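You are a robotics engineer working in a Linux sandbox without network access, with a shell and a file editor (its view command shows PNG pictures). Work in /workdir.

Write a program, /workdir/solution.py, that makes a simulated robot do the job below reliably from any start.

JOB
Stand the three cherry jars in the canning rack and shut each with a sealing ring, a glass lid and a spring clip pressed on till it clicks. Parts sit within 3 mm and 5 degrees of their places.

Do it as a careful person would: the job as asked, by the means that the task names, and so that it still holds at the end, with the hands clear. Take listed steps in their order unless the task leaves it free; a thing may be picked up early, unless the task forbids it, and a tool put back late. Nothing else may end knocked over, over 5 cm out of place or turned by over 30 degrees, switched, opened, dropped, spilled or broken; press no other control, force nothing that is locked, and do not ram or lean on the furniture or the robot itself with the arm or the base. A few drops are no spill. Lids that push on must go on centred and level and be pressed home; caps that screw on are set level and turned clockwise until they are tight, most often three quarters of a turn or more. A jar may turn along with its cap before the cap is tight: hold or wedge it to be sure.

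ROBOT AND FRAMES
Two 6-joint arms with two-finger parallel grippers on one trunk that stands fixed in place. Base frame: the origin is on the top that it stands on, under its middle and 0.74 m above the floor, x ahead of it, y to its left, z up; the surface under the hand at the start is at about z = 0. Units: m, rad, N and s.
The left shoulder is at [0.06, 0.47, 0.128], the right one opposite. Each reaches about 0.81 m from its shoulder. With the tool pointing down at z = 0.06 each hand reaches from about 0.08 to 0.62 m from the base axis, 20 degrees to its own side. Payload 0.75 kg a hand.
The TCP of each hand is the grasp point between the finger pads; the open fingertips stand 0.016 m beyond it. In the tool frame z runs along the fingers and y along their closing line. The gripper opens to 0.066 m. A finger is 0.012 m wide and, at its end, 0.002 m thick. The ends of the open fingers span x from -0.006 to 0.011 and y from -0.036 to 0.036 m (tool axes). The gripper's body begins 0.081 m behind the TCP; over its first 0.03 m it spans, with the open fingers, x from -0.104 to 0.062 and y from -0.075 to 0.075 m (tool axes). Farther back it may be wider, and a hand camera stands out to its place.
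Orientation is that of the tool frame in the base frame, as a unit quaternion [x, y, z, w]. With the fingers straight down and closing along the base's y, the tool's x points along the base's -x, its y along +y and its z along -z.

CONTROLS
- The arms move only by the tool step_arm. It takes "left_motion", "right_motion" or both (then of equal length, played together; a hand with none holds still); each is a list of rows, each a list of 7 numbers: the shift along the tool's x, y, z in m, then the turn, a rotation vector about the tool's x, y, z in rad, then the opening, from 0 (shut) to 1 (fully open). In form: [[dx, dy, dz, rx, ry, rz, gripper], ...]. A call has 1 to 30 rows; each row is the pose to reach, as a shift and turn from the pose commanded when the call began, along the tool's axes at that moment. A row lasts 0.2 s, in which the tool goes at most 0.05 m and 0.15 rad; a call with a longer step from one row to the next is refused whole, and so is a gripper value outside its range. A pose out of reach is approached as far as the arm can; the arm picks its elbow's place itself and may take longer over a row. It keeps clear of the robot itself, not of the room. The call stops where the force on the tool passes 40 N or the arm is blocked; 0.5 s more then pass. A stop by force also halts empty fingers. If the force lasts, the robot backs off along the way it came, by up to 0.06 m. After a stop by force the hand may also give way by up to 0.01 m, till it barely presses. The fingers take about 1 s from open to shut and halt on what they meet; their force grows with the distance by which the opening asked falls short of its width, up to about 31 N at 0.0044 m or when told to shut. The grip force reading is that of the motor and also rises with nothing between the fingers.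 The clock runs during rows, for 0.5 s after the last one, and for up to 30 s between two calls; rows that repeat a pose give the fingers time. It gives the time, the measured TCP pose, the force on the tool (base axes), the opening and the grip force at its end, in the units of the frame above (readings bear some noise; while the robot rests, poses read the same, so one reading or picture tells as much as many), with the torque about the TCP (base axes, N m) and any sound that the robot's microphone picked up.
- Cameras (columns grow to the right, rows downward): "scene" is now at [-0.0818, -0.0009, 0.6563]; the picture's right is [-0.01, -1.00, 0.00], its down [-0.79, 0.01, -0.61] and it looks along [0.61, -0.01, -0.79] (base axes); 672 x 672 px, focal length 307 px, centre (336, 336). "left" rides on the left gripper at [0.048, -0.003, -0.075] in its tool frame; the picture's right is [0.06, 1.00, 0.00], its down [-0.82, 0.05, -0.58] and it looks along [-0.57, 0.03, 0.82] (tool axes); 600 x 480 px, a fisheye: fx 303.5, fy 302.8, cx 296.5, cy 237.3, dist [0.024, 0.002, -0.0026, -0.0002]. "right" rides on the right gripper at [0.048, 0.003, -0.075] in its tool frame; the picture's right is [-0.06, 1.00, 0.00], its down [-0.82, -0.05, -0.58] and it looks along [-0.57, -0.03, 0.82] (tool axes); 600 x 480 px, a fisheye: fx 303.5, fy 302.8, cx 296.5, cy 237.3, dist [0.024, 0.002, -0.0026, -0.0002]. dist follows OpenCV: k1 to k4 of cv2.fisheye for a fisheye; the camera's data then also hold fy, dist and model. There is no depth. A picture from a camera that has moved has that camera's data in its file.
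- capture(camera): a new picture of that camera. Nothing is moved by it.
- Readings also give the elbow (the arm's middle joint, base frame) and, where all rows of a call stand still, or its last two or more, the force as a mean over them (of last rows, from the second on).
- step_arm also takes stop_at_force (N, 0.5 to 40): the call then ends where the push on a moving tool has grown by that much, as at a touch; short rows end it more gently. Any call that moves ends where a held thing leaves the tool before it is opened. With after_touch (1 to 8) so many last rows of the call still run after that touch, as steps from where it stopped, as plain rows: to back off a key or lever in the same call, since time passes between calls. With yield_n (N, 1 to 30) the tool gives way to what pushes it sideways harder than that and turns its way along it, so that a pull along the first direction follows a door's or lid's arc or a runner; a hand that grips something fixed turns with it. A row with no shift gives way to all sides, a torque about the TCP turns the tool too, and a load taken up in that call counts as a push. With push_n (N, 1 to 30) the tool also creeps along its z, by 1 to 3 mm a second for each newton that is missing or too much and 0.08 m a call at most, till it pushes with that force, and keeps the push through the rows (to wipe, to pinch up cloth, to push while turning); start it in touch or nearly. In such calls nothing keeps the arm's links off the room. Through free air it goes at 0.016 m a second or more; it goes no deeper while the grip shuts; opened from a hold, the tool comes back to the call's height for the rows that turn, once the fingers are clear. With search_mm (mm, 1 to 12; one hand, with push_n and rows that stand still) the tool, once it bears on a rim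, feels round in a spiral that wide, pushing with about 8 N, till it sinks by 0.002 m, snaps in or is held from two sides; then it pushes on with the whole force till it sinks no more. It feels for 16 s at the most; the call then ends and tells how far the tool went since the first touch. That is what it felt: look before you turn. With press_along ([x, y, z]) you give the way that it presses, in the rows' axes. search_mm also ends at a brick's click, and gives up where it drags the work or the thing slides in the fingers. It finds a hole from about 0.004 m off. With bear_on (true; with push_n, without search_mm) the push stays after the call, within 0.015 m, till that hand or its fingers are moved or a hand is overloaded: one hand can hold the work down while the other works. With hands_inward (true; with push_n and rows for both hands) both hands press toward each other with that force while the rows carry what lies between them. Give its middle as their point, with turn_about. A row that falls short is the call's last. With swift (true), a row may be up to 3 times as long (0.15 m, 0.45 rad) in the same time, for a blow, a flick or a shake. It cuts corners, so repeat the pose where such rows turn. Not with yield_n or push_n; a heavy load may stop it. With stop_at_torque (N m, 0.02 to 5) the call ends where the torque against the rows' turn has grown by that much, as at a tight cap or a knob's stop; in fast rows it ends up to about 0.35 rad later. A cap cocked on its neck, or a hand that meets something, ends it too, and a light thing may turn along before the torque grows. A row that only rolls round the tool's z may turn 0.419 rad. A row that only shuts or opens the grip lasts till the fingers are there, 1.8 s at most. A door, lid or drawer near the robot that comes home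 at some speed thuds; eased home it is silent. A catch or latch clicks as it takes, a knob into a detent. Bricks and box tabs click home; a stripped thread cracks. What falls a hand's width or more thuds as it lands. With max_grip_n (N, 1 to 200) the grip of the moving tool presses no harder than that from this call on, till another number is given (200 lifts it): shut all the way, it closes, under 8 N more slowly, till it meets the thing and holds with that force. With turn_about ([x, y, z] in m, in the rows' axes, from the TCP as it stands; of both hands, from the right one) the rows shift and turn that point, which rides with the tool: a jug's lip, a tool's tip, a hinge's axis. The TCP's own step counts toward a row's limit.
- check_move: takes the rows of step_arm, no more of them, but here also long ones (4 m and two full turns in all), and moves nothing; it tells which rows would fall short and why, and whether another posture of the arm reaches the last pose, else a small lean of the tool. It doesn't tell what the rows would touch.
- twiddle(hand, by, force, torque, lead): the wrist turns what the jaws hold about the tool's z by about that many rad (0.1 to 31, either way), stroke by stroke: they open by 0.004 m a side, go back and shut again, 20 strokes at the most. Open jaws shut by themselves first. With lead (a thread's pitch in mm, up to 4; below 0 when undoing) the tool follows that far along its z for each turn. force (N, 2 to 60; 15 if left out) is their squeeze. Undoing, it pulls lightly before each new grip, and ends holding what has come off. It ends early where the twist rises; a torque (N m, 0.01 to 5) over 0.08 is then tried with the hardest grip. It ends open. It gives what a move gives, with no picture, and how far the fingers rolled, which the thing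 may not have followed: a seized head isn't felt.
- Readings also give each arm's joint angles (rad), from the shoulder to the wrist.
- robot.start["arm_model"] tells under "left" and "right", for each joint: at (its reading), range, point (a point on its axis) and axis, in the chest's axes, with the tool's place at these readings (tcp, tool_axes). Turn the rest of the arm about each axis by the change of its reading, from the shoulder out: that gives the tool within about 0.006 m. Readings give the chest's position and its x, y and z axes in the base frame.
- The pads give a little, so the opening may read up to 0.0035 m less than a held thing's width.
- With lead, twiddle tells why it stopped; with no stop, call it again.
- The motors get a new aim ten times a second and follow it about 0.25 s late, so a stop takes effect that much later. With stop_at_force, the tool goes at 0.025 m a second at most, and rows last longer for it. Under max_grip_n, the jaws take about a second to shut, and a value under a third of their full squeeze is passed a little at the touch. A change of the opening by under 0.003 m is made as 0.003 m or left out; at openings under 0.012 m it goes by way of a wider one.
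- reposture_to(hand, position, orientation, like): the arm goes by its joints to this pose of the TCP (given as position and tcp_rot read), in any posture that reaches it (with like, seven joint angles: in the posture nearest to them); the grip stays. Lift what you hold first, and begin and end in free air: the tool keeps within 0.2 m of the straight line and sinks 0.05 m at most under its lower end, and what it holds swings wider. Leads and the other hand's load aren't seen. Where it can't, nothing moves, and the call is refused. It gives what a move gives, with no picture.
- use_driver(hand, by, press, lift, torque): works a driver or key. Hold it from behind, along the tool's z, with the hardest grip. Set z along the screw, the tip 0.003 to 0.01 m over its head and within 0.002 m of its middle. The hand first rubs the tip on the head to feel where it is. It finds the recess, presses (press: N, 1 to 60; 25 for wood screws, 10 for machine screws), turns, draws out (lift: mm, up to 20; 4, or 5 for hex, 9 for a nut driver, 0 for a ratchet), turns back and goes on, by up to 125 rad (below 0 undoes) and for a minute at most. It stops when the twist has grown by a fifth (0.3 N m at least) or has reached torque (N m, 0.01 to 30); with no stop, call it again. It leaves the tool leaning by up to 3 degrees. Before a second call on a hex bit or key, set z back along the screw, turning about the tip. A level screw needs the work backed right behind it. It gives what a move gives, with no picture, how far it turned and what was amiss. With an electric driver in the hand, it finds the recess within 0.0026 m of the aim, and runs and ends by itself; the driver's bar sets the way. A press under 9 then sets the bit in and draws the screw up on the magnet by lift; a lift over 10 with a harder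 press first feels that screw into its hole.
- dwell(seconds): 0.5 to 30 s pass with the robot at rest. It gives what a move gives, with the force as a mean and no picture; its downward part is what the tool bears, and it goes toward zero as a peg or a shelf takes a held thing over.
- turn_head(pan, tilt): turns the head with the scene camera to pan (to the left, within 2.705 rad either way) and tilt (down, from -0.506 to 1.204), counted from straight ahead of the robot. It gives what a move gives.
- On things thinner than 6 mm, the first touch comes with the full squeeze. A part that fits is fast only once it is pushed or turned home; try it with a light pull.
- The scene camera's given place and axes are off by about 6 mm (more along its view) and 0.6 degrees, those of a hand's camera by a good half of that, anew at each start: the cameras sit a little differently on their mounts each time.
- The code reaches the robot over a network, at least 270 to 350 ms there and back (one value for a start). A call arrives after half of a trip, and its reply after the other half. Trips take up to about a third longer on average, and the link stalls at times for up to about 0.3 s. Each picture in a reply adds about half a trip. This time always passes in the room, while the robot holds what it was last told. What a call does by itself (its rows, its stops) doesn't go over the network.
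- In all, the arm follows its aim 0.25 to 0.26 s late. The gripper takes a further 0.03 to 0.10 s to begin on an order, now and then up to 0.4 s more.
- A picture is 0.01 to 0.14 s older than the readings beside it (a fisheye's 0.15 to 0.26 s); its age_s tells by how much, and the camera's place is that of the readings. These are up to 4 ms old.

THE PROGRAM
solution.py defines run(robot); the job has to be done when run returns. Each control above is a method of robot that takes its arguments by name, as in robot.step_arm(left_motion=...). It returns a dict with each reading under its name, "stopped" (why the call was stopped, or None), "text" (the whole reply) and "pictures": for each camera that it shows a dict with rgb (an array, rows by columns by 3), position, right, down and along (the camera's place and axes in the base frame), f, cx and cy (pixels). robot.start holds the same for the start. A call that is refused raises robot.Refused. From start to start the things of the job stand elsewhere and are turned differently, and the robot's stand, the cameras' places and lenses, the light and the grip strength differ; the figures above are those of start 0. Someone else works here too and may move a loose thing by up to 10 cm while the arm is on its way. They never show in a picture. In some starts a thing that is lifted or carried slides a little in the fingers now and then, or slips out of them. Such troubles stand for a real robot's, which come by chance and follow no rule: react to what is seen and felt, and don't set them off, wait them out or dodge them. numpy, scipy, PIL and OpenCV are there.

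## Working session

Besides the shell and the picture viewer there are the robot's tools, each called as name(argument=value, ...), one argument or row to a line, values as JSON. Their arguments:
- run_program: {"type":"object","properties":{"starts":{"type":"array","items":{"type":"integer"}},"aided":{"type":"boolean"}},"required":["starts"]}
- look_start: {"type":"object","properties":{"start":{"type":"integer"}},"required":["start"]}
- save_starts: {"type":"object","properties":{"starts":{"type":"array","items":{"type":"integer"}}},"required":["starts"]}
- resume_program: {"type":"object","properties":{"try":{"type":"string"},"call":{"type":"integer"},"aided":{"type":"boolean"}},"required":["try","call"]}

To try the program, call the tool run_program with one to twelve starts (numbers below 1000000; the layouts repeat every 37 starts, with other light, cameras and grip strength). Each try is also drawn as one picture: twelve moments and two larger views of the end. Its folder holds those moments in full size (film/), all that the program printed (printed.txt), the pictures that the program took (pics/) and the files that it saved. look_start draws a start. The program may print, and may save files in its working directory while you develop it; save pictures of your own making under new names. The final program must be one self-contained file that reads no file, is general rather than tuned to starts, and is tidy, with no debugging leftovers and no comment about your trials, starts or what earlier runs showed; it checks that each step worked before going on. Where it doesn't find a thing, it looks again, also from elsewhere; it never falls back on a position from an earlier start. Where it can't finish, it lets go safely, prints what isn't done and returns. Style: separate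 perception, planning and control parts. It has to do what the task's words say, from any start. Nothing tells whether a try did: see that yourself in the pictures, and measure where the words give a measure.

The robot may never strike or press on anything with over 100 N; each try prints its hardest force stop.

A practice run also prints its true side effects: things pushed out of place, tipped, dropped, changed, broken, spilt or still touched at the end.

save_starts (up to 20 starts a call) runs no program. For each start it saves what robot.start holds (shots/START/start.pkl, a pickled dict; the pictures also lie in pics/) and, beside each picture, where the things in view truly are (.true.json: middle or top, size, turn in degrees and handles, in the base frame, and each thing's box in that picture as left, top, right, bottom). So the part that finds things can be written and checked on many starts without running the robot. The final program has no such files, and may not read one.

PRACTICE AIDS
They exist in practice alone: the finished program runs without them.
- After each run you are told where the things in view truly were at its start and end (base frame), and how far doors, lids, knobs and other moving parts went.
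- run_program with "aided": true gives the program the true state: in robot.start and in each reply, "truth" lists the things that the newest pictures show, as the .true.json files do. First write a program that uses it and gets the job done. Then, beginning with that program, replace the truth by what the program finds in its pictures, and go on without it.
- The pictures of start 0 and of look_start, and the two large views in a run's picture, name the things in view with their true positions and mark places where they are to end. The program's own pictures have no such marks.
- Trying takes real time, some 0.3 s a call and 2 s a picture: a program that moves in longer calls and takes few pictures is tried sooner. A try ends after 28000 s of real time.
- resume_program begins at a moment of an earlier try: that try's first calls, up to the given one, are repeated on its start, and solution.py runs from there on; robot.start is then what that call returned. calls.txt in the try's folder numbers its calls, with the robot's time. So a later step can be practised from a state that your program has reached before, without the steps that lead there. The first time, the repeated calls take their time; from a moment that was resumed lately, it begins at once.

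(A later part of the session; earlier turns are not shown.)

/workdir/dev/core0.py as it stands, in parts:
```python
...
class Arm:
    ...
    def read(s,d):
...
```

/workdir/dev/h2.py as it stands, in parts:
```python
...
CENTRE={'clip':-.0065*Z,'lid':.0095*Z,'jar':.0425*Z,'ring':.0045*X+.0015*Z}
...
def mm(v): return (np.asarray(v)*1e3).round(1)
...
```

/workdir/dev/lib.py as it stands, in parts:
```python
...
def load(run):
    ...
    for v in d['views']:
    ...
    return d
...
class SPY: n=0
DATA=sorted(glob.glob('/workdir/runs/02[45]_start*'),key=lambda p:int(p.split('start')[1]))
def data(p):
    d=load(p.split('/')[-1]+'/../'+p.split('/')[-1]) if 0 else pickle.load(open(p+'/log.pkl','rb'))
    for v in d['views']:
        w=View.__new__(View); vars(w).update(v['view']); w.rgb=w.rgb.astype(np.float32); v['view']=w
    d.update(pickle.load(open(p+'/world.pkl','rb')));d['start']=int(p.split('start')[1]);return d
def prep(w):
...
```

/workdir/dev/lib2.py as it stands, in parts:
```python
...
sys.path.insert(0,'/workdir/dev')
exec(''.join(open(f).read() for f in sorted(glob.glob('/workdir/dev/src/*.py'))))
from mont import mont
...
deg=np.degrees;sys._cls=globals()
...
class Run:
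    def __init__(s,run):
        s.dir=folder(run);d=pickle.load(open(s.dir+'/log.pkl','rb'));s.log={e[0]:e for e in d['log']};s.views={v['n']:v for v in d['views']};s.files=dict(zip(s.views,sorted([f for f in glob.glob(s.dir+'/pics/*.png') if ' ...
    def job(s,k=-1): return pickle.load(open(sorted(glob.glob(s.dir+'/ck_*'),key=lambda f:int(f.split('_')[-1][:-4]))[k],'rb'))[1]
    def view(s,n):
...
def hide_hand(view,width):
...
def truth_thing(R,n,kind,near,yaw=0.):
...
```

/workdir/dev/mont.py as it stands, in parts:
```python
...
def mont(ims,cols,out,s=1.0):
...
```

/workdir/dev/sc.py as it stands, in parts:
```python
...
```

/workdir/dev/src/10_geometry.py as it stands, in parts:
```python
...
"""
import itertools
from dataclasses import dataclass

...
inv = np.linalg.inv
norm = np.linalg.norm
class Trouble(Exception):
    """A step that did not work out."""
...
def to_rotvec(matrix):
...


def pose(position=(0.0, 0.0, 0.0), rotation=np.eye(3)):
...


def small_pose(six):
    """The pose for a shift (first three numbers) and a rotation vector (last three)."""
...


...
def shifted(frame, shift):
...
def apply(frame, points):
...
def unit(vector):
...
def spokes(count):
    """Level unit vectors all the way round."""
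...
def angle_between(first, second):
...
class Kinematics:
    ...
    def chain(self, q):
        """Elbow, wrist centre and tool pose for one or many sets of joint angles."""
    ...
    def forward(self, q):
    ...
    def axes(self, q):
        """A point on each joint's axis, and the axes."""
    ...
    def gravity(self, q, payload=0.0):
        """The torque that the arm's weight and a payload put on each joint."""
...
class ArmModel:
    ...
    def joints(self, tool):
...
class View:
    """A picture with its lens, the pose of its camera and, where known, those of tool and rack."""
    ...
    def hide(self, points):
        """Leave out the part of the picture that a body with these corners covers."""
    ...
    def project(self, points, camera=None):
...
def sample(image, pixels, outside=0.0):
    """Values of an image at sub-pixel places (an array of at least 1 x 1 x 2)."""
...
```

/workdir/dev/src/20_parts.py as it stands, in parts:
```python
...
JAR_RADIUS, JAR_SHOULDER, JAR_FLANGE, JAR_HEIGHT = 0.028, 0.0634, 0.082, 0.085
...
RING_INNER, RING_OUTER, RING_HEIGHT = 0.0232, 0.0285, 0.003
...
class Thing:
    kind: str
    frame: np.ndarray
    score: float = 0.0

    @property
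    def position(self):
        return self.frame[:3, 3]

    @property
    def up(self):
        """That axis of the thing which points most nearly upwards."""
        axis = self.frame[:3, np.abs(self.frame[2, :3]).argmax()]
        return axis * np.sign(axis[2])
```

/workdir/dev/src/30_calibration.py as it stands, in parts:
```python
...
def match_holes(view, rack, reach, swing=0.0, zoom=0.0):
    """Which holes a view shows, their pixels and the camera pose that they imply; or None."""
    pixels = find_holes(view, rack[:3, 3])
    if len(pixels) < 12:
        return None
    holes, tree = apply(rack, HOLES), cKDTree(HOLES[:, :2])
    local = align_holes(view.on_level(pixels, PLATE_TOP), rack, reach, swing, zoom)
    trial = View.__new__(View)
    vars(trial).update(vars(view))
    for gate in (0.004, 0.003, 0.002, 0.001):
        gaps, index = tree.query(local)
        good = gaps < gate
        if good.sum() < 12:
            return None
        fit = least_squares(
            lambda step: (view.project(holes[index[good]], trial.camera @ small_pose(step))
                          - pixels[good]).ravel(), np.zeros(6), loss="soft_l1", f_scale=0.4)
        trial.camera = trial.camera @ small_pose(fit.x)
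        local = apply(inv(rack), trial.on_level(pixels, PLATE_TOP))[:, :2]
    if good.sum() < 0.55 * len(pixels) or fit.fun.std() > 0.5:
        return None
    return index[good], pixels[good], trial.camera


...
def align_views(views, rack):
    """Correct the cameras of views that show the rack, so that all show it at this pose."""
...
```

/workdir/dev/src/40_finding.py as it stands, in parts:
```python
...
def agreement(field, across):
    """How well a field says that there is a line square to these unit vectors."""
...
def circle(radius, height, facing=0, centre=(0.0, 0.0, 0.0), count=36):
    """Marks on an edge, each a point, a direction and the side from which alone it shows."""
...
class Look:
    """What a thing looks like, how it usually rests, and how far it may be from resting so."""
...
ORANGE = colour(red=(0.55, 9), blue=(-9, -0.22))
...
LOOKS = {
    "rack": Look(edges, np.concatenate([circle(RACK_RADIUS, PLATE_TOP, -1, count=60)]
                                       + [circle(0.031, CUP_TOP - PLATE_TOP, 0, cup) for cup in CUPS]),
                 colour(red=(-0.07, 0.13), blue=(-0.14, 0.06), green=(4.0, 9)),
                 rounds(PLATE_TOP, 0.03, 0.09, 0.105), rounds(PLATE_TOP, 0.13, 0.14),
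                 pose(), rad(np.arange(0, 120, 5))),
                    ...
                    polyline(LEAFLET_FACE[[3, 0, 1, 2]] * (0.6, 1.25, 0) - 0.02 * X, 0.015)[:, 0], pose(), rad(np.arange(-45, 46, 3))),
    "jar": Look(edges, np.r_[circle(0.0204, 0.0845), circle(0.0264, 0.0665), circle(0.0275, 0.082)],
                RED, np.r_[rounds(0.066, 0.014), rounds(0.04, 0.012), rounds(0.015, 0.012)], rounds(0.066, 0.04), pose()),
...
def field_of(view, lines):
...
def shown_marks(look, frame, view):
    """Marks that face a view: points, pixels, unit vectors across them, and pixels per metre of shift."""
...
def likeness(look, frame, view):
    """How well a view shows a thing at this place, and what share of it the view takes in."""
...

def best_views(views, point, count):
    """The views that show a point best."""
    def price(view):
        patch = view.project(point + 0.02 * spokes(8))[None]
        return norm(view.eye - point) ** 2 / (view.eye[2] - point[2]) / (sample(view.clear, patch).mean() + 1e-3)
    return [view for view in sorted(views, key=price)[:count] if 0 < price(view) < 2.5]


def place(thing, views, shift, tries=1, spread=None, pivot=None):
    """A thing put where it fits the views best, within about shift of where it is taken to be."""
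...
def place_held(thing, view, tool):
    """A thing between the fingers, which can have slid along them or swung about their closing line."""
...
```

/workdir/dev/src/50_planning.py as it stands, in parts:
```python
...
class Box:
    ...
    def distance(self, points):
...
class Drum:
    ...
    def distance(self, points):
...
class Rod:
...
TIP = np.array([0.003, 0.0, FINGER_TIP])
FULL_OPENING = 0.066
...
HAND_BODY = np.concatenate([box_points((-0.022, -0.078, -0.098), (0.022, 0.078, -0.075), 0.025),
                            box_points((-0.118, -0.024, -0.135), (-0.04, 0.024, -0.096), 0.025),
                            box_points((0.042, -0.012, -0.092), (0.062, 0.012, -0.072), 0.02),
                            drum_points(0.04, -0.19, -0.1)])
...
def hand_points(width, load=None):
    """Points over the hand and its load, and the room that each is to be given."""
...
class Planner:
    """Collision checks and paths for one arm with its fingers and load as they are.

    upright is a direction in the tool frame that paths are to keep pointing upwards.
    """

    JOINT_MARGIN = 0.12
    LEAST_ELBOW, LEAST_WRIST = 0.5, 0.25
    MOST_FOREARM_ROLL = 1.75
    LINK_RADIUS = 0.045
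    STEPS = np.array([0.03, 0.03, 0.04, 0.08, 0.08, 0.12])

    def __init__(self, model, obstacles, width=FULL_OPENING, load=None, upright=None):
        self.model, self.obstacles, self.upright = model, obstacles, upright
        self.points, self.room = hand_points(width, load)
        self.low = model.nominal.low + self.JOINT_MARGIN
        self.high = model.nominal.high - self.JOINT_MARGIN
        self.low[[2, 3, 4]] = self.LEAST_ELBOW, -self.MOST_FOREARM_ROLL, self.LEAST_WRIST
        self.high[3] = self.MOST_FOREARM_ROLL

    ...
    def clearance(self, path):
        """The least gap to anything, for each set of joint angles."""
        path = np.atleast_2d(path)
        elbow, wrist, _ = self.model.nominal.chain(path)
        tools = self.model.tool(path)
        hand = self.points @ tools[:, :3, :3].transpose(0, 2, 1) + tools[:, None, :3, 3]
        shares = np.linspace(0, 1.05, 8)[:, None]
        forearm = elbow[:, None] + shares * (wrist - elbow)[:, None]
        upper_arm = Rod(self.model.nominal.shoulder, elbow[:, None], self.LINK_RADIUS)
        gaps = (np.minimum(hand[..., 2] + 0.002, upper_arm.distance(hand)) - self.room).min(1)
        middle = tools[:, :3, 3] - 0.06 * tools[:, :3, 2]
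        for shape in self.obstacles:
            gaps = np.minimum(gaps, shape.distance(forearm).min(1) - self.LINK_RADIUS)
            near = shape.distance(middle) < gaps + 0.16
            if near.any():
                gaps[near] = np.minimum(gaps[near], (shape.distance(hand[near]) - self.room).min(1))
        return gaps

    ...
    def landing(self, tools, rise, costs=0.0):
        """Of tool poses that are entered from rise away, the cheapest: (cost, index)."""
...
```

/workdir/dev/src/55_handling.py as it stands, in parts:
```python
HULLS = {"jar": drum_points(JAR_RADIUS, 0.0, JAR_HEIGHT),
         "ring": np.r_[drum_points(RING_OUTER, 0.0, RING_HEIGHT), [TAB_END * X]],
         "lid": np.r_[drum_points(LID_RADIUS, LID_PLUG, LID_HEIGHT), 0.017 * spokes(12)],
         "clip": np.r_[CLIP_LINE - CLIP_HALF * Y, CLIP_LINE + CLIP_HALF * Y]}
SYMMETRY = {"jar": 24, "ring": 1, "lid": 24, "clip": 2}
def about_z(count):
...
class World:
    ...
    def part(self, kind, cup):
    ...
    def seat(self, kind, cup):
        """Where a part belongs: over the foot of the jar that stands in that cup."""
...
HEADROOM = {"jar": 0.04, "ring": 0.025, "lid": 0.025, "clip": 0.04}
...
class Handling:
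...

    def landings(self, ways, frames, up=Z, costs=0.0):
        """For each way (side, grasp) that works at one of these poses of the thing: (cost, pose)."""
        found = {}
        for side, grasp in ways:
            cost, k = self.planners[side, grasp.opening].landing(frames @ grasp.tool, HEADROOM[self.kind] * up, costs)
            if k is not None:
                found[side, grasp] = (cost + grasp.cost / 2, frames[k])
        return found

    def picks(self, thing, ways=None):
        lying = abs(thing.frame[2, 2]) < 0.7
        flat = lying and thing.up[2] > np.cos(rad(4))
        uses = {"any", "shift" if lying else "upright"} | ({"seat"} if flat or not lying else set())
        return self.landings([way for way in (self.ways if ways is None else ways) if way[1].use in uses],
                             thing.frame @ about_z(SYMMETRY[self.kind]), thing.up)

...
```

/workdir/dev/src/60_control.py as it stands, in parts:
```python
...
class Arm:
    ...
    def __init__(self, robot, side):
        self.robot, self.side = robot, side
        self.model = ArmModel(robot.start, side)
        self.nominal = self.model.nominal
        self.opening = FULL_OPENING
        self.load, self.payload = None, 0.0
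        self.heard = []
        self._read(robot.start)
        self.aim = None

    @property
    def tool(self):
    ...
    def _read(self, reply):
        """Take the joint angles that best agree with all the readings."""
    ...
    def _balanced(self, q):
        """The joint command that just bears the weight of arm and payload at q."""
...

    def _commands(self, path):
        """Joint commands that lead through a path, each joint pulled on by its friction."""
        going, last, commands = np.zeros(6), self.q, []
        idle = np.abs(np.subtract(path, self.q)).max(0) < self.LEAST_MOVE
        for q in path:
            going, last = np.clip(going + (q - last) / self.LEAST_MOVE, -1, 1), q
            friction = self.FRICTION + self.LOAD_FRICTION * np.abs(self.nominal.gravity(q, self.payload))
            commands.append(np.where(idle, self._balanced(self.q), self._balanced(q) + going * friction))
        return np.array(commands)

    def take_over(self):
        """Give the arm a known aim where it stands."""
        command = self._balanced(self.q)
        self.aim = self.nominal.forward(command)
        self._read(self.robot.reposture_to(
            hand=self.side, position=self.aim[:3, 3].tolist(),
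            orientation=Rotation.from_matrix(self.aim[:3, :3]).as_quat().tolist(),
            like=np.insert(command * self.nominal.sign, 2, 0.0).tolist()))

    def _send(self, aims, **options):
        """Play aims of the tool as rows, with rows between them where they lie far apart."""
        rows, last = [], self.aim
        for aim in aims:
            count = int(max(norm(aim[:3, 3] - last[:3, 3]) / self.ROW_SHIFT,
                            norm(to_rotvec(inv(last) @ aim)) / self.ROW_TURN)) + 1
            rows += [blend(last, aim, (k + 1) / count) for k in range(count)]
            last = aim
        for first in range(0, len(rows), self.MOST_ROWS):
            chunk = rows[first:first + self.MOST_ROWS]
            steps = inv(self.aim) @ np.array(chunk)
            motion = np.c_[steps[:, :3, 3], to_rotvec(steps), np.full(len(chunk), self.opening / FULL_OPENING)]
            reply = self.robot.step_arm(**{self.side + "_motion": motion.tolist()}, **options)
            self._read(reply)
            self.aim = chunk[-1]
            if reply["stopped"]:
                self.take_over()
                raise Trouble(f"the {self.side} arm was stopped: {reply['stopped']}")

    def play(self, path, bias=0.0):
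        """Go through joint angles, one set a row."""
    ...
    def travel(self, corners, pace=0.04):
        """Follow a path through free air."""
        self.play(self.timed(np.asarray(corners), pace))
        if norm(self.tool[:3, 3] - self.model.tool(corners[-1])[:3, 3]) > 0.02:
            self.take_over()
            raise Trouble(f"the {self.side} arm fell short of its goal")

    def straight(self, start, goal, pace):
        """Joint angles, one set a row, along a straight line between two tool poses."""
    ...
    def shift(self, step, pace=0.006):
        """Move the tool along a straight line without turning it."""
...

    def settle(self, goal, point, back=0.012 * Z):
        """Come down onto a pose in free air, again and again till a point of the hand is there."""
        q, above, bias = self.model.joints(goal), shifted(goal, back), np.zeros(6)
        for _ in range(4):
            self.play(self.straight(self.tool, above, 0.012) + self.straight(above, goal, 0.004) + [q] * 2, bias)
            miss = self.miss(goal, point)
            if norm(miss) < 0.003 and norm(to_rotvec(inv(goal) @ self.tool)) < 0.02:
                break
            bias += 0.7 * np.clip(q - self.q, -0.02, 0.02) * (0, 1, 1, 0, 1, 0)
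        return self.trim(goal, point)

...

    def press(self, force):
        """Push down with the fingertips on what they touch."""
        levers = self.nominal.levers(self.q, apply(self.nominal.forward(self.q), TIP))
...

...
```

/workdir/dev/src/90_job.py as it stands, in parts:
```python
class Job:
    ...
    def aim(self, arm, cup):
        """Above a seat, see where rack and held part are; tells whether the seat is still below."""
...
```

```bash
cd /workdir/dev && cat > ds.py <<'E'
from lib2 import *
DATA=sorted(glob.glob('/workdir/runs/02[45]_start*'),key=lambda p:int(p.split('start')[1]))
def data(p):
    d=pickle.load(open(p+'/log.pkl','rb'))
    for v in d['views']:
        w=View.__new__(View); vars(w).update(v['view']); w.rgb=w.rgb.astype(np.float32); v['view']=w
        w.fields={};w.clear=np.ones(w.rgb.shape[:2],np.float32);w.rack=None
        if 'tool' in vars(w): hide_hand(w,w.width)
    d.update(pickle.load(open(p+'/world.pkl','rb')));d['start']=int(p.split('start')[1]);return d
def rz_map(items,rs,zs,facing,lines=edges):
    S=np.zeros((len(zs),len(rs)))
    for frame,w in items:
        F=field_of(w,lines)
        for i,z in enumerate(zs):
            for j,r in enumerate(rs):
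                m=circle(r,z,facing,count=24);e=unit((w.eye-frame[:3,3])*(1,1,0));m=m[m[:,2]@e>.3]
                _,px,ac,_=shown_marks(Look(edges,m*[[1],[1],[0]]),frame,w);S[i,j]+=agreement(sample(F,px[None])[0],ac).mean()/len(items)
    return S
def show_rz(S,rs,zs,title):
    im=cv2.applyColorMap(np.clip(S/.7*255,0,255).astype(np.uint8)[::-1],cv2.COLORMAP_JET);im=cv2.resize(im,None,fx=8,fy=8,interpolation=0)
    for j,r in enumerate(rs):
        if round(r*1e4)%20==0: cv2.putText(im,'%d'%round(r*1e3),(j*8-4,im.shape[0]-2),0,.35,(255,255,255))
    for i,z in enumerate(zs):
        if round(z*1e4)%20==0: cv2.putText(im,'%d'%round(z*1e3),(0,im.shape[0]-i*8),0,.35,(255,255,255))
    cv2.putText(im,title,(20,12),0,.45,(255,255,255));return im
E
cat > jz.py <<'E'
from ds import *
items=[]
for p in DATA[:7]:
    d=data(p);rk=[t for t in d['truth'] if t['name']=='canning rack'][0];g=(d['rack'][:3,3]-rk['centre'])*[1,1,0]
    for v in d['views']:
        if v['tag']=='jar': items.append((pose(np.array(v['thing']['centre'])*[1,1,0]+g),v['view']))
R=Run('027');it2=[]
for n,p in ((116,(.356,-.012,.09)),(152,(.438,.055,.09)),(195,(.342,.095,.09)),(129,(.356,-.014,.05)),(165,(.44,.05,.05)),(207,(.343,.092,.05))):
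    it2.append((truth_thing(R,n,'jar',np.array(p))[0].frame,R.view(n)))
rs=np.arange(.018,.0305,.0005);zs=np.arange(.06,.0885,.0005)
mont([show_rz(rz_map(I,rs,zs,f),rs,zs,t+n) for I,t in((items[::2],'far '),(it2,'close ')) for f,n in((1,'near'),(-1,'back'))],4,'../v/a.png')
print([round(deg(angle_between(w.eye-f[:3,3]-.08*Z,Z))) for f,w in items[::2]+it2])
E
time python3 jz.py
```

```text
[19, 20, 20, 20, 19, 19, 20, 48, 48, 33, 36, 36, 24]
real	0m10.522s
user	0m9.807s
sys	0m0.774s
```

View /workdir/v/a.png

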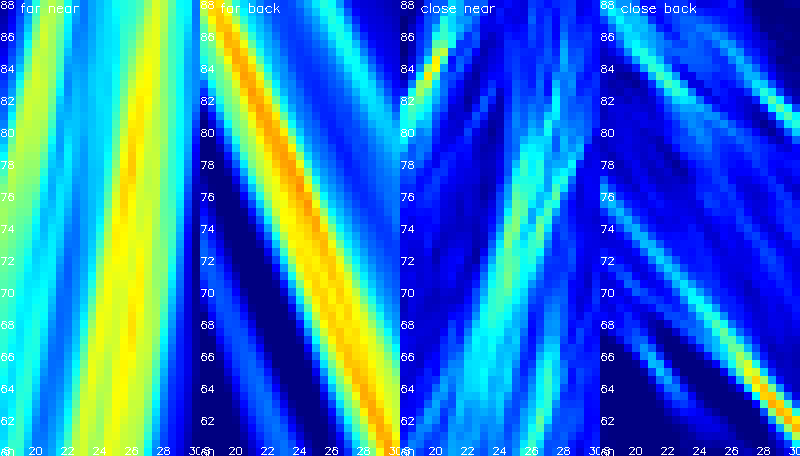

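```bash
cd /workdir/dev && cat > lz.py <<'E'
from ds import *
R=Run('027');it=[];it2=[]
for n in (645,648,651,654,657,661,686,689,692,695,698,728,731,734,737,744,747,772,775,877,880,883):
    w=R.view(n);align_views([w],R.views[645]['seen_rack']);it.append((pose((.3572,-.0145,.086)),w))
for p in DATA[:7]:
    d=data(p);rk=[t for t in d['truth'] if t['name']=='canning rack'][0];g=(d['rack'][:3,3]-rk['centre'])*[1,1,0]
    for v in d['views']:
        if v['tag']=='lid': it2.append((pose(np.array(v['thing']['centre'])*[1,1,0]+g),v['view']))
rs=np.arange(.015,.0315,.0005);zs=np.arange(-.002,.0245,.0005)
mont([show_rz(rz_map(I,rs,zs,f),rs,zs,t+n) for I,t in((it,'jar '),(it2[::2],'table ')) for f,n in((1,'near'),(-1,'back'))],4,'../v/a.png')
print([round(deg(angle_between(w.eye-f[:3,3]-.02*Z,Z))) for f,w in it])
E
time python3 lz.py
```

```text
[31, 19, 50, 22, 20, 26, 28, 20, 50, 21, 21, 20, 49, 21, 21, 20, 35, 21, 36, 26, 19, 50]
real	0m25.960s
user	0m25.291s
sys	0m0.853s
```

View /workdir/v/a.png

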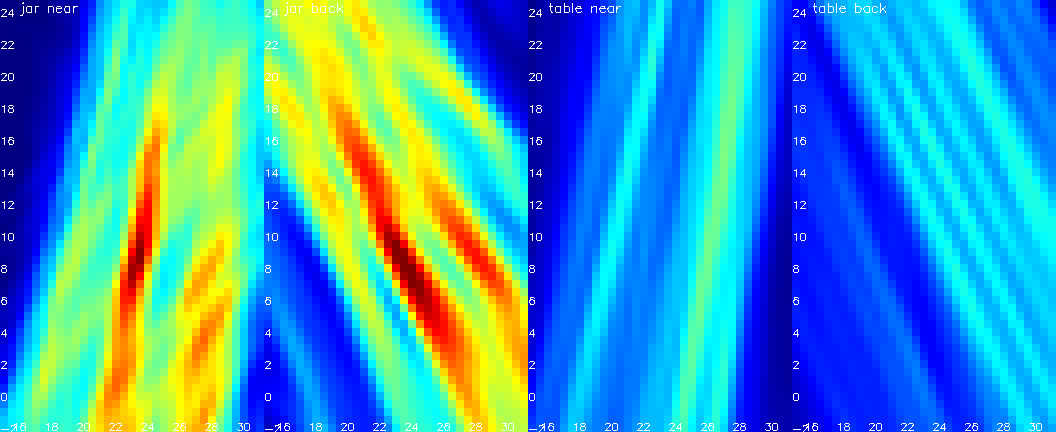

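```bash
cd /workdir/dev && cat > sc2.py <<'E'
from sc import *
pts,room=hand_points(.066)
def feats(Q):
    e,w,Tl=K.chain(Q);H=pts@Tl[:,:3,:3].transpose(0,2,1)+Tl[:,None,:3,3];return H,e
Hg,eg=feats(good);Hb,eb=feats(bad);foot=K.shoulder*(1,1,0)
def gap(H,e,R,top,U,sel,back): 
    return np.minimum(Rod(foot-back*X,foot+top*Z-back*X,R).distance(H[:,sel]).min(1),Rod(K.shoulder,e[:,None],U).distance(H[:,sel]).min(1))
res=[]
body=np.arange(len(pts))<len(HAND_BODY)
for nm,sel in (('all',np.ones(len(pts),bool)),('core',~body|(pts[:,0]>-.06))):
  for top in (.04,.06,.08,.1,.13):
    for U in (.04,.06,.07,.08,.09):
      for back in (0,-.015,.015):
        gb=gap(Hb,eb,.1,top,U,sel,back);m=np.sort(gb)[-2];gg=gap(Hg,eg,.1,top,U,sel,back)
        res.append(((gg<m).sum(),nm,top,U,back,round(m*1e3),round(gb.max()*1e3),np.percentile(gb,[10,50]).round(3).tolist()))
for r in sorted(res)[:8]: print(r)
print(len(good))
E
python3 sc2.py
```

```text
(np.int64(301), 'all', 0.04, 0.04, -0.015, 9, 11, [-0.024, -0.005])
(np.int64(349), 'all', 0.06, 0.06, -0.015, 1, 2, [-0.038, -0.012])
(np.int64(355), 'all', 0.04, 0.04, 0, 19, 20, [-0.017, 0.005])
(np.int64(370), 'core', 0.06, 0.07, -0.015, 3, 24, [-0.038, -0.011])
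(np.int64(373), 'all', 0.06, 0.04, 0, 12, 12, [-0.028, -0.002])
(np.int64(379), 'core', 0.06, 0.04, 0, 15, 34, [-0.027, -0.0])
(np.int64(389), 'all', 0.06, 0.07, -0.015, 1, 2, [-0.039, -0.012])
(np.int64(398), 'core', 0.06, 0.06, 0, 15, 34, [-0.028, -0.002])
4005
```

```bash
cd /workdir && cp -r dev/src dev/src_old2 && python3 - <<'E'
import re
def sub(f,a,b,n=1):
    p='dev/src/'+f;s=open(p).read();assert s.count(a)>=1,(f,a);open(p,'w').write(s.replace(a,b) if n==0 else s.replace(a,b,n))
def between(f,a,b,new):
    p='dev/src/'+f;s=open(p).read();i=s.index(a);j=s.index(b,i) if b else len(s);open(p,'w').write(s[:i]+new+s[j:])
open('dev/ed.py','w').write('''def sub(f,a,b,n=1):
    p='/workdir/dev/src/'+f;s=open(p).read();assert s.count(a)>=1,(f,a);open(p,'w').write(s.replace(a,b) if n==0 else s.replace(a,b,n))
def between(f,a,b,new):
    p='/workdir/dev/src/'+f;s=open(p).read();i=s.index(a);j=s.index(b,i) if b else len(s);open(p,'w').write(s[:i]+new+s[j:])
''')
sub('40_finding.py','circle(0.0204, 0.0845), circle(0.0264, 0.0665), circle(0.0275, 0.082)','circle(0.0203, JAR_HEIGHT), circle(0.0274, 0.0647), circle(0.0278, JAR_FLANGE)')
sub('50_planning.py','''        elbow, wrist, _ = self.model.nominal.chain(path)
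        tools = self.model.tool(path)
        hand = self.points @ tools[:, :3, :3].transpose(0, 2, 1) + tools[:, None, :3, 3]
''','''        elbow, wrist, read = self.model.nominal.chain(path)
        tools = self.model.tool(path)
        hand, as_read = (self.points @ frames[:, :3, :3].transpose(0, 2, 1) + frames[:, None, :3, 3]
                         for frames in (tools, read))
''')
sub('50_planning.py','''        middle = tools[:, :3, 3] - 0.06''','''        gaps = np.minimum(gaps, self.guard.distance(as_read[:, :self.bare]).min(1))
        middle = tools[:, :3, 3] - 0.06''')
sub('50_planning.py','''        self.low = model.nominal.low +''','''        self.bare = len(self.points) - (0 if load is None else len(load))
        foot = model.nominal.shoulder * (1, 1, 0)
        self.guard = Rod(foot, foot + 0.04 * Z, self.GUARD_RADIUS)
        self.low = model.nominal.low +''')
sub('50_planning.py','''    LINK_RADIUS = 0.045
''','''    LINK_RADIUS = 0.045
    GUARD_RADIUS = 0.122  # the robot itself keeps its hands this far from their feet
''')
E
cat > dev/jt.py <<'E'
from ds import *
E=[]
for p in DATA:
    d=data(p);rk=[t for t in d['truth'] if t['name']=='canning rack'][0];g=(d['rack'][:3,3]-rk['centre'])*[1,1,0]
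    V=[v for v in d['views'] if v['tag']=='jar']
    for a,b in zip(V[::2],V[1::2]):
        f=pose(np.array(a['thing']['centre'])*[1,1,0]+g);s=Thing('jar',shifted(f,(.001,-.001,0)));W=[a['view'],b['view']]
        r=place(s,W,.002,9);r2=place(s,W,.002,5,np.array([.002,.002,.002,0,0,0]),f);E.append(np.r_[mm(r.position-f[:3,3]),r.score*10,mm(r2.position-f[:3,3])])
E=np.array(E);print(len(E),E.mean(0),E.std(0),E[:,3].min())
R=Run('027')
for n in (116,152,195):
    w=R.view(n);k,f,tool=R.views[n]['loads']['left'];r=place_held(Thing(k,f),w,tool);d=inv(tool)@r.frame@inv(f)@tool
    print('%.2f'%r.score,mm(apply(d,TIP)-TIP),deg(to_rotvec(d)),mm(apply(r.frame,CENTRE[k])-apply(truth_thing(R,n,k,f[:3,3])[0].frame,CENTRE[k])))
for ns,p in (((129,132),(.356,-.014,.01)),((165,168),(.44,.05,.01)),((207,210),(.343,.092,.01))):
    W=[R.view(n) for n in ns];align_views(W,W[-1].rack);t=truth_thing(R,ns[1],'jar',np.array(p))[0];r=place(t,W,.002,9);print('%.2f'%r.score,mm(r.position),mm(r.position-t.position))
E
cd dev && time python3 jt.py
```

```text
13 [-0.1  0.4  0.   5.6 -0.1  0.4 -0.4] [1.  0.9 0.  0.3 1.  0.9 0.3] 4.8947315561267875
0.39 [-0.1  0.1 -0.4] [-0.2 -0.4 -0.6] [-0.  -0.1 -0.4]
0.28 [ 0.4  0.1 -0.4] [ 0.1  0.1 -0.1] [-0.8  0.5  0.4]
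0.51 [ 0.6 -0.1 -0. ] [-0.2 -0.3 -0. ] [-0.9 -0.4 -0.4]
0.48 [357.2 -14.6   9.5] [ 0.3 -0.2  0. ]
0.50 [441.7  51.7   9.5] [-0.1 -0.   0. ]
0.50 [341.9  91.9   9.5] [-1.3 -0.7  0. ]
real	0m6.531s
user	0m5.713s
sys	0m0.848s
```

```bash
cd /workdir && python3 - <<'E'
exec(open('dev/ed.py').read())
f='60_control.py'
sub(f,'''        self.aim = None
''','''        self.aim, self.aim_known = None, False
''')
between(f,'    def take_over(self):','    def _send(','''    def take_over(self):
        """Give the arm a known aim where it stands."""
        command = self._balanced(self.q)
        self.aim = self.nominal.forward(command)
        try:
            self._read(self.robot.reposture_to(
                hand=self.side, position=self.aim[:3, 3].tolist(),
                orientation=Rotation.from_matrix(self.aim[:3, :3]).as_quat().tolist(),
                like=np.insert(command * self.nominal.sign, 2, 0.0).tolist()))
            self.aim_known = True
        except self.robot.Refused:
            self.aim_known = False

''')
sub(f,'''            if reply["stopped"]:
                self.take_over()
                raise Trouble(f"the {self.side} arm was stopped: {reply['stopped']}")
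''','''            why = reply["stopped"] or next((reply[key] for key in reply if "out of reach" in key), None)
            if why:
                self.take_over()
                raise Trouble(f"the {self.side} arm was stopped: {why}")
''')
sub(f,'''            friction = self.FRICTION + self.LOAD_FRICTION * np.abs(self.nominal.gravity(q, self.payload))
            commands.append(np.where(idle, self._balanced(self.q), self._balanced(q) + going * friction))
''','''            commands.append(np.where(idle, self._balanced(self.q), self._balanced(q) + going * self._friction(q)))
''')
sub(f,'''    def _commands(self, path):''','''    def _friction(self, q):
        return self.FRICTION + self.LOAD_FRICTION * np.abs(self.nominal.gravity(q, self.payload))

    def _commands(self, path):''')
sub(f,'''        """Follow a path through free air."""
''','''        """Follow a path through free air."""
        if not self.aim_known:
            self.take_over()
''')
between(f,'    def settle(self','    def press(self','''    def _turns(self, point, step, first):
        """Turns of the joints from first on that move a point of the hand by step and turn the hand least.

        A step of two numbers leaves the point's height free.
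        """
        levers = self.nominal.levers(self.q, apply(self.nominal.forward(self.q), point))[first:, :len(step)]
        slope = np.r_[levers.T, 0.03 * self.nominal.axes(self.q)[1][first:].T]
        return np.r_[np.zeros(first), np.linalg.lstsq(slope, np.r_[step, 0, 0, 0], rcond=None)[0]]

    def settle(self, goal, point, within=0.001):
        """Come down on to a pose in free air, again and again till a point of the hand is there."""
        q, above, bias = self.model.joints(goal), shifted(goal, 0.012 * Z), np.zeros(6)
        for _ in range(3):
            self.play(self.straight(self.tool, above, 0.012) + self.straight(above, goal, 0.004) + [q] * 2, bias)
            if norm(self.miss(goal, point) * (1, 1, 0.6)) < 0.003 and norm(to_rotvec(inv(goal) @ self.tool)) < 0.025:
                break
            bias += 0.7 * np.clip(q - self.q, -0.02, 0.02) * (0, 1, 1, 0, 1, 0)
        return self.trim(goal, point, within)

    def trim(self, goal, point, within):
        """Take out a small level miss with the wrist alone, which backs off to come in at an even pace."""
        rising = self.nominal.levers(self.q, apply(self.nominal.forward(self.q), point))[:, 2]
        back = np.where(rising > 0, 1, -1) * (0, 0, 0, 1, 1, 0)
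        bias = -back * self._friction(self.q)
        for attempt in range(8):
            miss = self.miss(goal, point)
            if norm(miss[:2]) < within * (1 + attempt / 12):
                break
            q = self.q + self._turns(point, -miss[:2], 3)
            self._send(self.nominal.forward(self._balanced(q) + [0.016 * back, 0.006 * back, bias, bias]))
            bias = bias + (q - self.q) * np.abs(back) * max(0.3, 0.7 / (attempt + 1))
        return self.miss(goal, point)

    def lower(self, goal, point, within=0.001, up=Z):
        """Bring a point of the hand down to where it is with the tool at goal; returns the height left.

        The last millimetres are left to elbow and wrist, as the shoulder moves in jerks.
        """
        left = self.miss(goal, point) @ up
        for _ in range(3):
            if left < within:
                break
            if left > 0.006:
                self.shift(-self.miss(goal, point), 0.004)
            else:
                self.play(self.q + np.outer((0.35, 0.7, 1, 1, 1), self._turns(point, -self.miss(goal, point), 2)))
            before, left = left, self.miss(goal, point) @ up
            if left > before - 0.0005:
                break
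        return left

    def rest(self):
        """Aim at where the arm stands, so that no joint is left straining against its friction."""
        self._send([self.nominal.forward(self._balanced(self.q))] * 2)

    def grip(self, width, force=200):
        """Set the opening and wait for the fingers."""
        self.opening = float(np.clip(width, 0.0, FULL_OPENING))
        self._send([self.aim] * 3, max_grip_n=force)

''')
f='20_parts.py'
sub(f,'''    score: float = 0.0
''','''    score: float = 0.0
    failed: tuple = ()  # the tool's axes in tries at picking it up that came to nothing
''')
f='55_handling.py'
sub(f,'''    def landings(self, ways, frames, up=Z, costs=0.0):''','''    def landings(self, ways, frames, up=Z, costs=0.0, failed=()):''')
sub(f,'''            cost, k = self.planners[side, grasp.opening].landing(frames @ grasp.tool, HEADROOM[self.kind] * up, costs)
''','''            tools = frames @ grasp.tool
            alike = sum(np.maximum(0, 0.6 - norm(to_rotvec(axes.T @ tools[:, :3, :3]), axis=1)) for axes in failed)
            cost, k = self.planners[side, grasp.opening].landing(tools, HEADROOM[self.kind] * up, costs + alike)
''')
sub(f,'''about_z(SYMMETRY[self.kind]), thing.up)''','''about_z(SYMMETRY[self.kind]), thing.up, failed=thing.failed)''')
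f='40_finding.py'
sub(f,'''def best_views(''','''def screened(view, things):
    """A view with the parts that these things cover left out."""
    view = copy.copy(view)
    view.clear, view.fields = view.clear.copy(), {}
    for thing in things:
        view.hide(apply(thing.frame, HULLS[thing.kind]))
    return view


def best_views(''')
sub('10_geometry.py','import itertools\n','import copy\nimport itertools\n')
sub('30_calibration.py','''    trial = View.__new__(View)
    vars(trial).update(vars(view))
''','''    trial = copy.copy(view)
''')
E
cat > dev/lt.py <<'E'
from lib2 import *
R=Run('027');J=R.job();rk=R.views[645]['seen_rack'];J.world.furniture['rack']=rk
cov=[J.world.part(k,1) for k in('jar','ring')];seat=J.world.seat('lid',1);print(mm(seat[:3,3]))
ims=[]
for ns in ((645,648),(645,648,651),(654,657),(686,689),(686,689,692),(725,728,731),(734,737),(744,747),(877,880),(877,880,883)):
    W=[R.view(n) for n in ns];align_views(W,rk);W=[screened(w,cov) for w in W];s=''
    for off in ((0,0,0,0,0,0),(.002,-.002,.004,.1,0,0)):
        r=place(Thing('lid',seat@small_pose(np.array(off))),W,.002,9);s+=' | %.2f %s tilt %.1f'%(r.score,mm(apply(r.frame,.009*Z)-apply(seat,.009*Z)),deg(angle_between(r.up,Z)))
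    print(ns,s,'nominal',[np.round(likeness(LOOKS['lid'],seat,w),2).tolist() for w in W])
E
cd dev; python3 lt.py
```

```text
[356.7 -14.1  86. ]
(645, 648)  | 0.37 [-2.6 -1.4  3.3] tilt 4.4 | 0.30 [-2.  -4.1  9.9] tilt 10.1 nominal [[0.45, 0.22], [0.32, 0.18]]
(645, 648, 651)  | 0.32 [-1.9  0.5  7.9] tilt 13.0 | 0.33 [ 2.2 -1.1  6.9] tilt 17.1 nominal [[0.45, 0.22], [0.32, 0.18], [0.42, 0.28]]
(654, 657)  | 0.32 [-2.8  0.5  5.8] tilt 5.8 | 0.30 [ 3.1 -1.6  6.7] tilt 15.9 nominal [[0.53, 0.12], [0.0, 0.17]]
(686, 689)  | 0.42 [-0.9 -0.4  1.1] tilt 2.4 | 0.33 [ 2.1 -2.4  6. ] tilt 12.5 nominal [[0.59, 0.22], [0.05, 0.19]]
(686, 689, 692)  | 0.34 [-2.7 -0.5  5.1] tilt 6.0 | 0.35 [ 2.5 -1.9  6.6] tilt 16.8 nominal [[0.59, 0.22], [0.05, 0.19], [0.4, 0.28]]
(725, 728, 731)  | 0.29 [-4.   1.9  4. ] tilt 0.9 | 0.31 [5.3 1.6 3.8] tilt 17.2 nominal [[0.59, 0.23], [0.0, 0.17], [0.37, 0.29]]
(734, 737)  | 0.35 [-1.9 -0.4  2.8] tilt 14.4 | 0.45 [-1.1 -1.3  1.4] tilt 6.7 nominal [[0.42, 0.12], [0.18, 0.18]]
(744, 747)  | 0.41 [-0.   0.7  0.7] tilt 9.5 | 0.30 [ 3.  -1.1  4.2] tilt 20.8 nominal [[0.0, 0.19], [0.38, 0.15]]
(877, 880)  | 0.34 [-3.7 -2.2  4.6] tilt 13.8 | 0.28 [ 1.9 -1.6  6.2] tilt 10.6 nominal [[0.65, 0.23], [0.0, 0.17]]
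(877, 880, 883)  | 0.29 [-2.2  0.8  9.2] tilt 14.9 | 0.30 [ 2.1 -0.4  7.3] tilt 16.8 nominal [[0.65, 0.23], [0.0, 0.17], [0.45, 0.28]]
```

```bash
cd /workdir/dev && cat > lt.py <<'E'
from lib2 import *
R=Run('027');J=R.job();rk=R.views[645]['seen_rack'];J.world.furniture['rack']=rk
seat=J.world.seat('lid',1);L=LOOKS['lid']
sets=((645,648),(645,651),(645,648,651),(654,657),(686,692),(725,731),(734,737),(744,747),(877,883))
VW={ns:[R.view(n) for n in ns] for ns in sets}
for name,mk in (('far',circle(.0279,.0188,-1,count=60)),('far+foot',np.r_[circle(.0279,.0188,-1,count=48),circle(.028,.009,1,count=48)]),
   ('all+ring',np.r_[circle(.0279,.0188,-1,count=72),circle(.028,.009,0,count=36),circle(.0234,.0085,0,count=36)])):
  L.marks=mk;print(name)
  for ns,W in VW.items():
    align_views(W,rk);s=''
    for off in ((0,0,0,0,0,0),(.002,-.002,.004,.1,0,0),(.003,0,.005,0,-.17,0),(0,.003,.005,.17,0,0),(.004,0,.009,0,0,0)):
        sd=seat@inv(small_pose(np.array(off)));r=place(Thing('lid',sd),W,.002,1,np.array([.001,.001,.001,.03,.03,0]),sd@pose(.014*Z))
        s+=' | %.2f %s %.0f'%(r.score,mm(apply(r.frame,.009*Z)-apply(sd,.009*Z)).round(),deg(angle_between(r.up,sd[:3,2])))
    print(ns,s)
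E
python3 lt.py
```

```text
far
(645, 648)  | 0.51 [-0.  0. -1.] 1 | 0.14 [ 3. -1. -4.] 1 | 0.21 [ 1.  1. -3.] 2 | 0.43 [-0.  1. -1.] 1 | 0.44 [ 0. -0. -2.] 1
(645, 651)  | 0.64 [-0.  1. -1.] 1 | 0.24 [ 0. -2. -1.] 3 | 0.42 [-1. -0. -1.] 4 | 0.49 [-1.  1.  0.] 2 | 0.41 [-1. -0. -0.] 1
(645, 648, 651)  | 0.56 [-0.  0. -1.] 1 | 0.37 [ 2. -2. -1.] 5 | 0.44 [-1. -1. -2.] 4 | 0.46 [-0.  1. -0.] 2 | 0.43 [ 0. -0. -2.] 1
(654, 657)  | 0.31 [ 2. -1. -4.] 2 | 0.43 [ 2. -0. -5.] 1 | 0.23 [ 3. -0. -1.] 1 | 0.57 [-0.  1.  0.] 2 | 0.51 [ 0. -1. -2.] 0
(686, 692)  | 0.63 [-0. -0. -1.] 1 | 0.14 [ 0. -2. -1.] 2 | 0.43 [-1. -1. -1.] 4 | 0.48 [-0.  1.  1.] 2 | 0.39 [-1. -0. -0.] 1
(725, 731)  | 0.64 [-0. -1. -1.] 1 | 0.13 [ 0. -3. -1.] 3 | 0.41 [-1. -1. -1.] 2 | 0.50 [-1.  0.  1.] 3 | 0.40 [-1. -0. -1.] 2
(734, 737)  | 0.31 [ 1. -2. -4.] 3 | 0.31 [ 2. -1. -4.] 2 | 0.19 [ 1.  1. -4.] 2 | 0.46 [-0. -0.  0.] 2 | 0.47 [ 2.  0. -2.] 1
(744, 747)  | 0.57 [-0. -1. -1.] 0 | 0.28 [ 2. -1. -5.] 2 | 0.24 [ 1. -1. -0.] 2 | 0.28 [-1. -1.  0.] 0 | 0.42 [-0. -1. -2.] 1
(877, 883)  | 0.65 [-0. -0. -1.] 1 | 0.37 [ 0. -3. -0.] 2 | 0.46 [-0. -1. -1.] 4 | 0.45 [-0.  1.  1.] 2 | 0.40 [-0. -0. -0.] 2
far+foot
(645, 648)  | 0.56 [-0.  1. -1.] 1 | 0.40 [ 2. -1. -3.] 3 | 0.28 [ 1.  1. -3.] 1 | 0.44 [-1.  1. -1.] 1 | 0.38 [ 2.  1. -1.] 2
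(645, 651)  | 0.65 [-0.  1. -0.] 1 | 0.64 [3. 0. 3.] 2 | 0.48 [ 1.  0. -1.] 1 | 0.48 [-0.  1.  1.] 3 | 0.13 [3. 2. 0.] 2
(645, 648, 651)  | 0.59 [-0.  0. -0.] 1 | 0.41 [ 4. -1.  1.] 2 | 0.31 [ 1.  0. -1.] 2 | 0.31 [0. 0. 0.] 2 | 0.08 [3. 2. 0.] 2
(654, 657)  | 0.53 [-0.  0. -1.] 0 | 0.40 [-0.  0. -1.] 0 | 0.36 [1. 1. 0.] 1 | 0.50 [-0.  1. -0.] 1 | 0.44 [ 0. -1. -2.] 0
(686, 692)  | 0.64 [-0. -0. -0.] 1 | 0.62 [ 3. -1.  3.] 2 | 0.37 [ 0. -0. -0.] 1 | 0.53 [-0.  1.  2.] 3 | 0.06 [3. 2. 0.] 1
(725, 731)  | 0.63 [-0. -1. -0.] 1 | 0.61 [ 3. -1.  3.] 1 | 0.39 [-0. -0. -0.] 1 | 0.54 [-0.  0.  1.] 2 | 0.03 [ 3.  2. -0.] 1
(734, 737)  | 0.53 [-0. -1. -1.] 1 | 0.26 [ 2. -1. -3.] 0 | 0.24 [ 0.  1. -2.] 1 | 0.51 [-0. -0.  0.] 2 | 0.44 [ 1.  0. -1.] 2
(744, 747)  | 0.57 [-0. -1. -1.] 1 | 0.42 [ 3. -3.  0.] 3 | 0.32 [ 1. -0. -0.] 1 | 0.47 [-1. -0.  0.] 1 | 0.13 [ 3.  2. -0.] 1
(877, 883)  | 0.66 [-0. -0. -0.] 1 | 0.62 [ 3. -1.  3.] 2 | 0.42 [1. 0. 0.] 2 | 0.52 [-0.  1.  1.] 3 | 0.37 [-1. -0.  0.] 1
all+ring
(645, 648)  | 0.62 [-0.  0. -0.] 1 | 0.44 [ 3. -2.  0.] 4 | 0.22 [ 1.  1. -1.] 1 | 0.47 [-1.  1. -0.] 1 | 0.24 [2. 2. 0.] 1
(645, 651)  | 0.67 [-0.  0. -0.] 1 | 0.62 [ 3. -0.  3.] 2 | 0.41 [ 1.  0. -0.] 2 | 0.51 [-0.  1.  1.] 2 | 0.14 [2. 2. 0.] 2
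(645, 648, 651)  | 0.64 [-0.  0. -0.] 0 | 0.54 [ 3. -1.  2.] 3 | 0.28 [ 2.  1. -0.] 3 | 0.47 [-0.  1.  0.] 2 | 0.04 [3. 2. 0.] 0
(654, 657)  | 0.62 [-0.  0. -1.] 0 | 0.34 [ 1. -1. -2.] 2 | 0.26 [2. 1. 0.] 2 | 0.52 [-0.  1. -0.] 2 | 0.46 [ 1.  1. -0.] 3
(686, 692)  | 0.66 [ 0. -0. -0.] 0 | 0.62 [ 3. -1.  3.] 2 | 0.41 [1. 0. 0.] 3 | 0.53 [-0.  1.  1.] 2 | 0.03 [3. 2. 0.] 1
(725, 731)  | 0.64 [-0. -1. -0.] 0 | 0.61 [ 3. -1.  3.] 1 | 0.39 [ 1. -0.  0.] 3 | 0.53 [-1.  1.  1.] 2 | 0.05 [ 3.  2. -0.] 1
(734, 737)  | 0.58 [-0. -1. -0.] 1 | 0.34 [ 2. -1. -4.] 1 | 0.24 [ 1.  0. -0.] 3 | 0.49 [-1.  0.  0.] 3 | 0.22 [ 2.  2. -0.] 2
(744, 747)  | 0.63 [-0. -1. -0.] 1 | 0.44 [ 4. -2.  1.] 3 | 0.36 [ 2. -1.  1.] 1 | 0.44 [-1.  0.  1.] 1 | 0.07 [ 3.  2. -0.] 0
(877, 883)  | 0.63 [ 0.  0. -0.] 1 | 0.59 [ 3. -0.  3.] 2 | 0.35 [1. 0. 0.] 2 | 0.51 [0. 1. 1.] 1 | 0.31 [2. 1. 1.] 1
```

```bash
cd /workdir && python3 - <<'E'
exec(open('dev/ed.py').read())
f='40_finding.py'
between(f,'def screened(','def best_views(','''def bare_stretches(ring, views):
    """For short stretches of a ring's near side, how plainly the views show it with no glass over it."""
    around, stretches = spokes(48), []
    for view in views:
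        near = around[around @ unit((view.eye - ring.position) * (1, 1, 0)) > -0.1]
        pixels = view.project(ring.position + 0.0258 * near + RING_HEIGHT * Z)[None]
        bare = ORANGE(sample(view.rgb, pixels))[0]
        stretches += [bare[near @ way > 0.9].mean() for way in near[sample(view.clear, pixels)[0] > 0.5]]
    return np.array(stretches or [1.0])


''')
E
cat > dev/lt.py <<'E'
from lib2 import *
R=Run('027');J=R.job();rk=R.views[645]['seen_rack'];J.world.furniture['rack']=rk;ring=J.world.part('ring',1)
for n in (395,398,639,645,648,651,654,657,661,674,686,689,692,725,728,731,734,737,744,747,877,880,883):
    w=R.view(n);align_views([w],rk);b=bare_stretches(ring,[w]);e=unit((w.eye-ring.position)*(1,1,0))
    print(n,len(b),'%.2f %.2f'%(b.max(),b.mean()),'shifted',['%.2f'%bare_stretches(Thing('ring',shifted(ring.frame,k*e)),[w]).max() for k in(.001,.002,.003,.004)])
E
cd dev; python3 lt.py
```

```text
395 25 1.00 1.00 shifted ['1.00', '1.00', '1.00', '1.00']
398 25 1.00 1.00 shifted ['1.00', '1.00', '1.00', '1.00']
639 25 1.00 0.78 shifted ['1.00', '1.00', '1.00', '0.86']
645 26 0.00 0.00 shifted ['0.17', '0.95', '1.00', '0.57']
648 25 0.00 0.00 shifted ['0.15', '1.00', '0.63', '0.50']
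651 25 0.00 0.00 shifted ['0.00', '0.00', '0.16', '1.00']
654 25 0.00 0.00 shifted ['0.00', '0.00', '0.00', '0.00']
657 25 0.00 0.00 shifted ['0.25', '1.00', '0.61', '0.50']
661 25 0.30 0.08 shifted ['0.43', '1.00', '1.00', '0.57']
674 26 1.00 0.76 shifted ['1.00', '1.00', '1.00', '1.00']
686 25 0.00 0.00 shifted ['0.00', '0.00', '0.00', '0.20']
689 25 0.00 0.00 shifted ['0.00', '0.10', '0.92', '0.33']
692 25 0.00 0.00 shifted ['0.00', '0.00', '1.00', '1.00']
725 26 0.00 0.00 shifted ['0.04', '0.29', '0.43', '0.43']
728 25 0.00 0.00 shifted ['0.00', '0.76', '0.97', '0.13']
731 25 0.00 0.00 shifted ['0.00', '0.84', '1.00', '1.00']
734 25 0.00 0.00 shifted ['0.00', '0.52', '0.22', '0.00']
737 25 0.00 0.00 shifted ['0.00', '0.71', '1.00', '0.09']
744 25 0.00 0.00 shifted ['0.00', '0.00', '0.14', '0.30']
747 25 0.00 0.00 shifted ['0.00', '0.87', '1.00', '0.59']
877 25 0.00 0.00 shifted ['0.29', '0.29', '0.43', '0.43']
880 25 0.00 0.00 shifted ['0.00', '1.00', '1.00', '0.67']
883 25 0.00 0.00 shifted ['0.00', '0.00', '0.79', '1.00']
```

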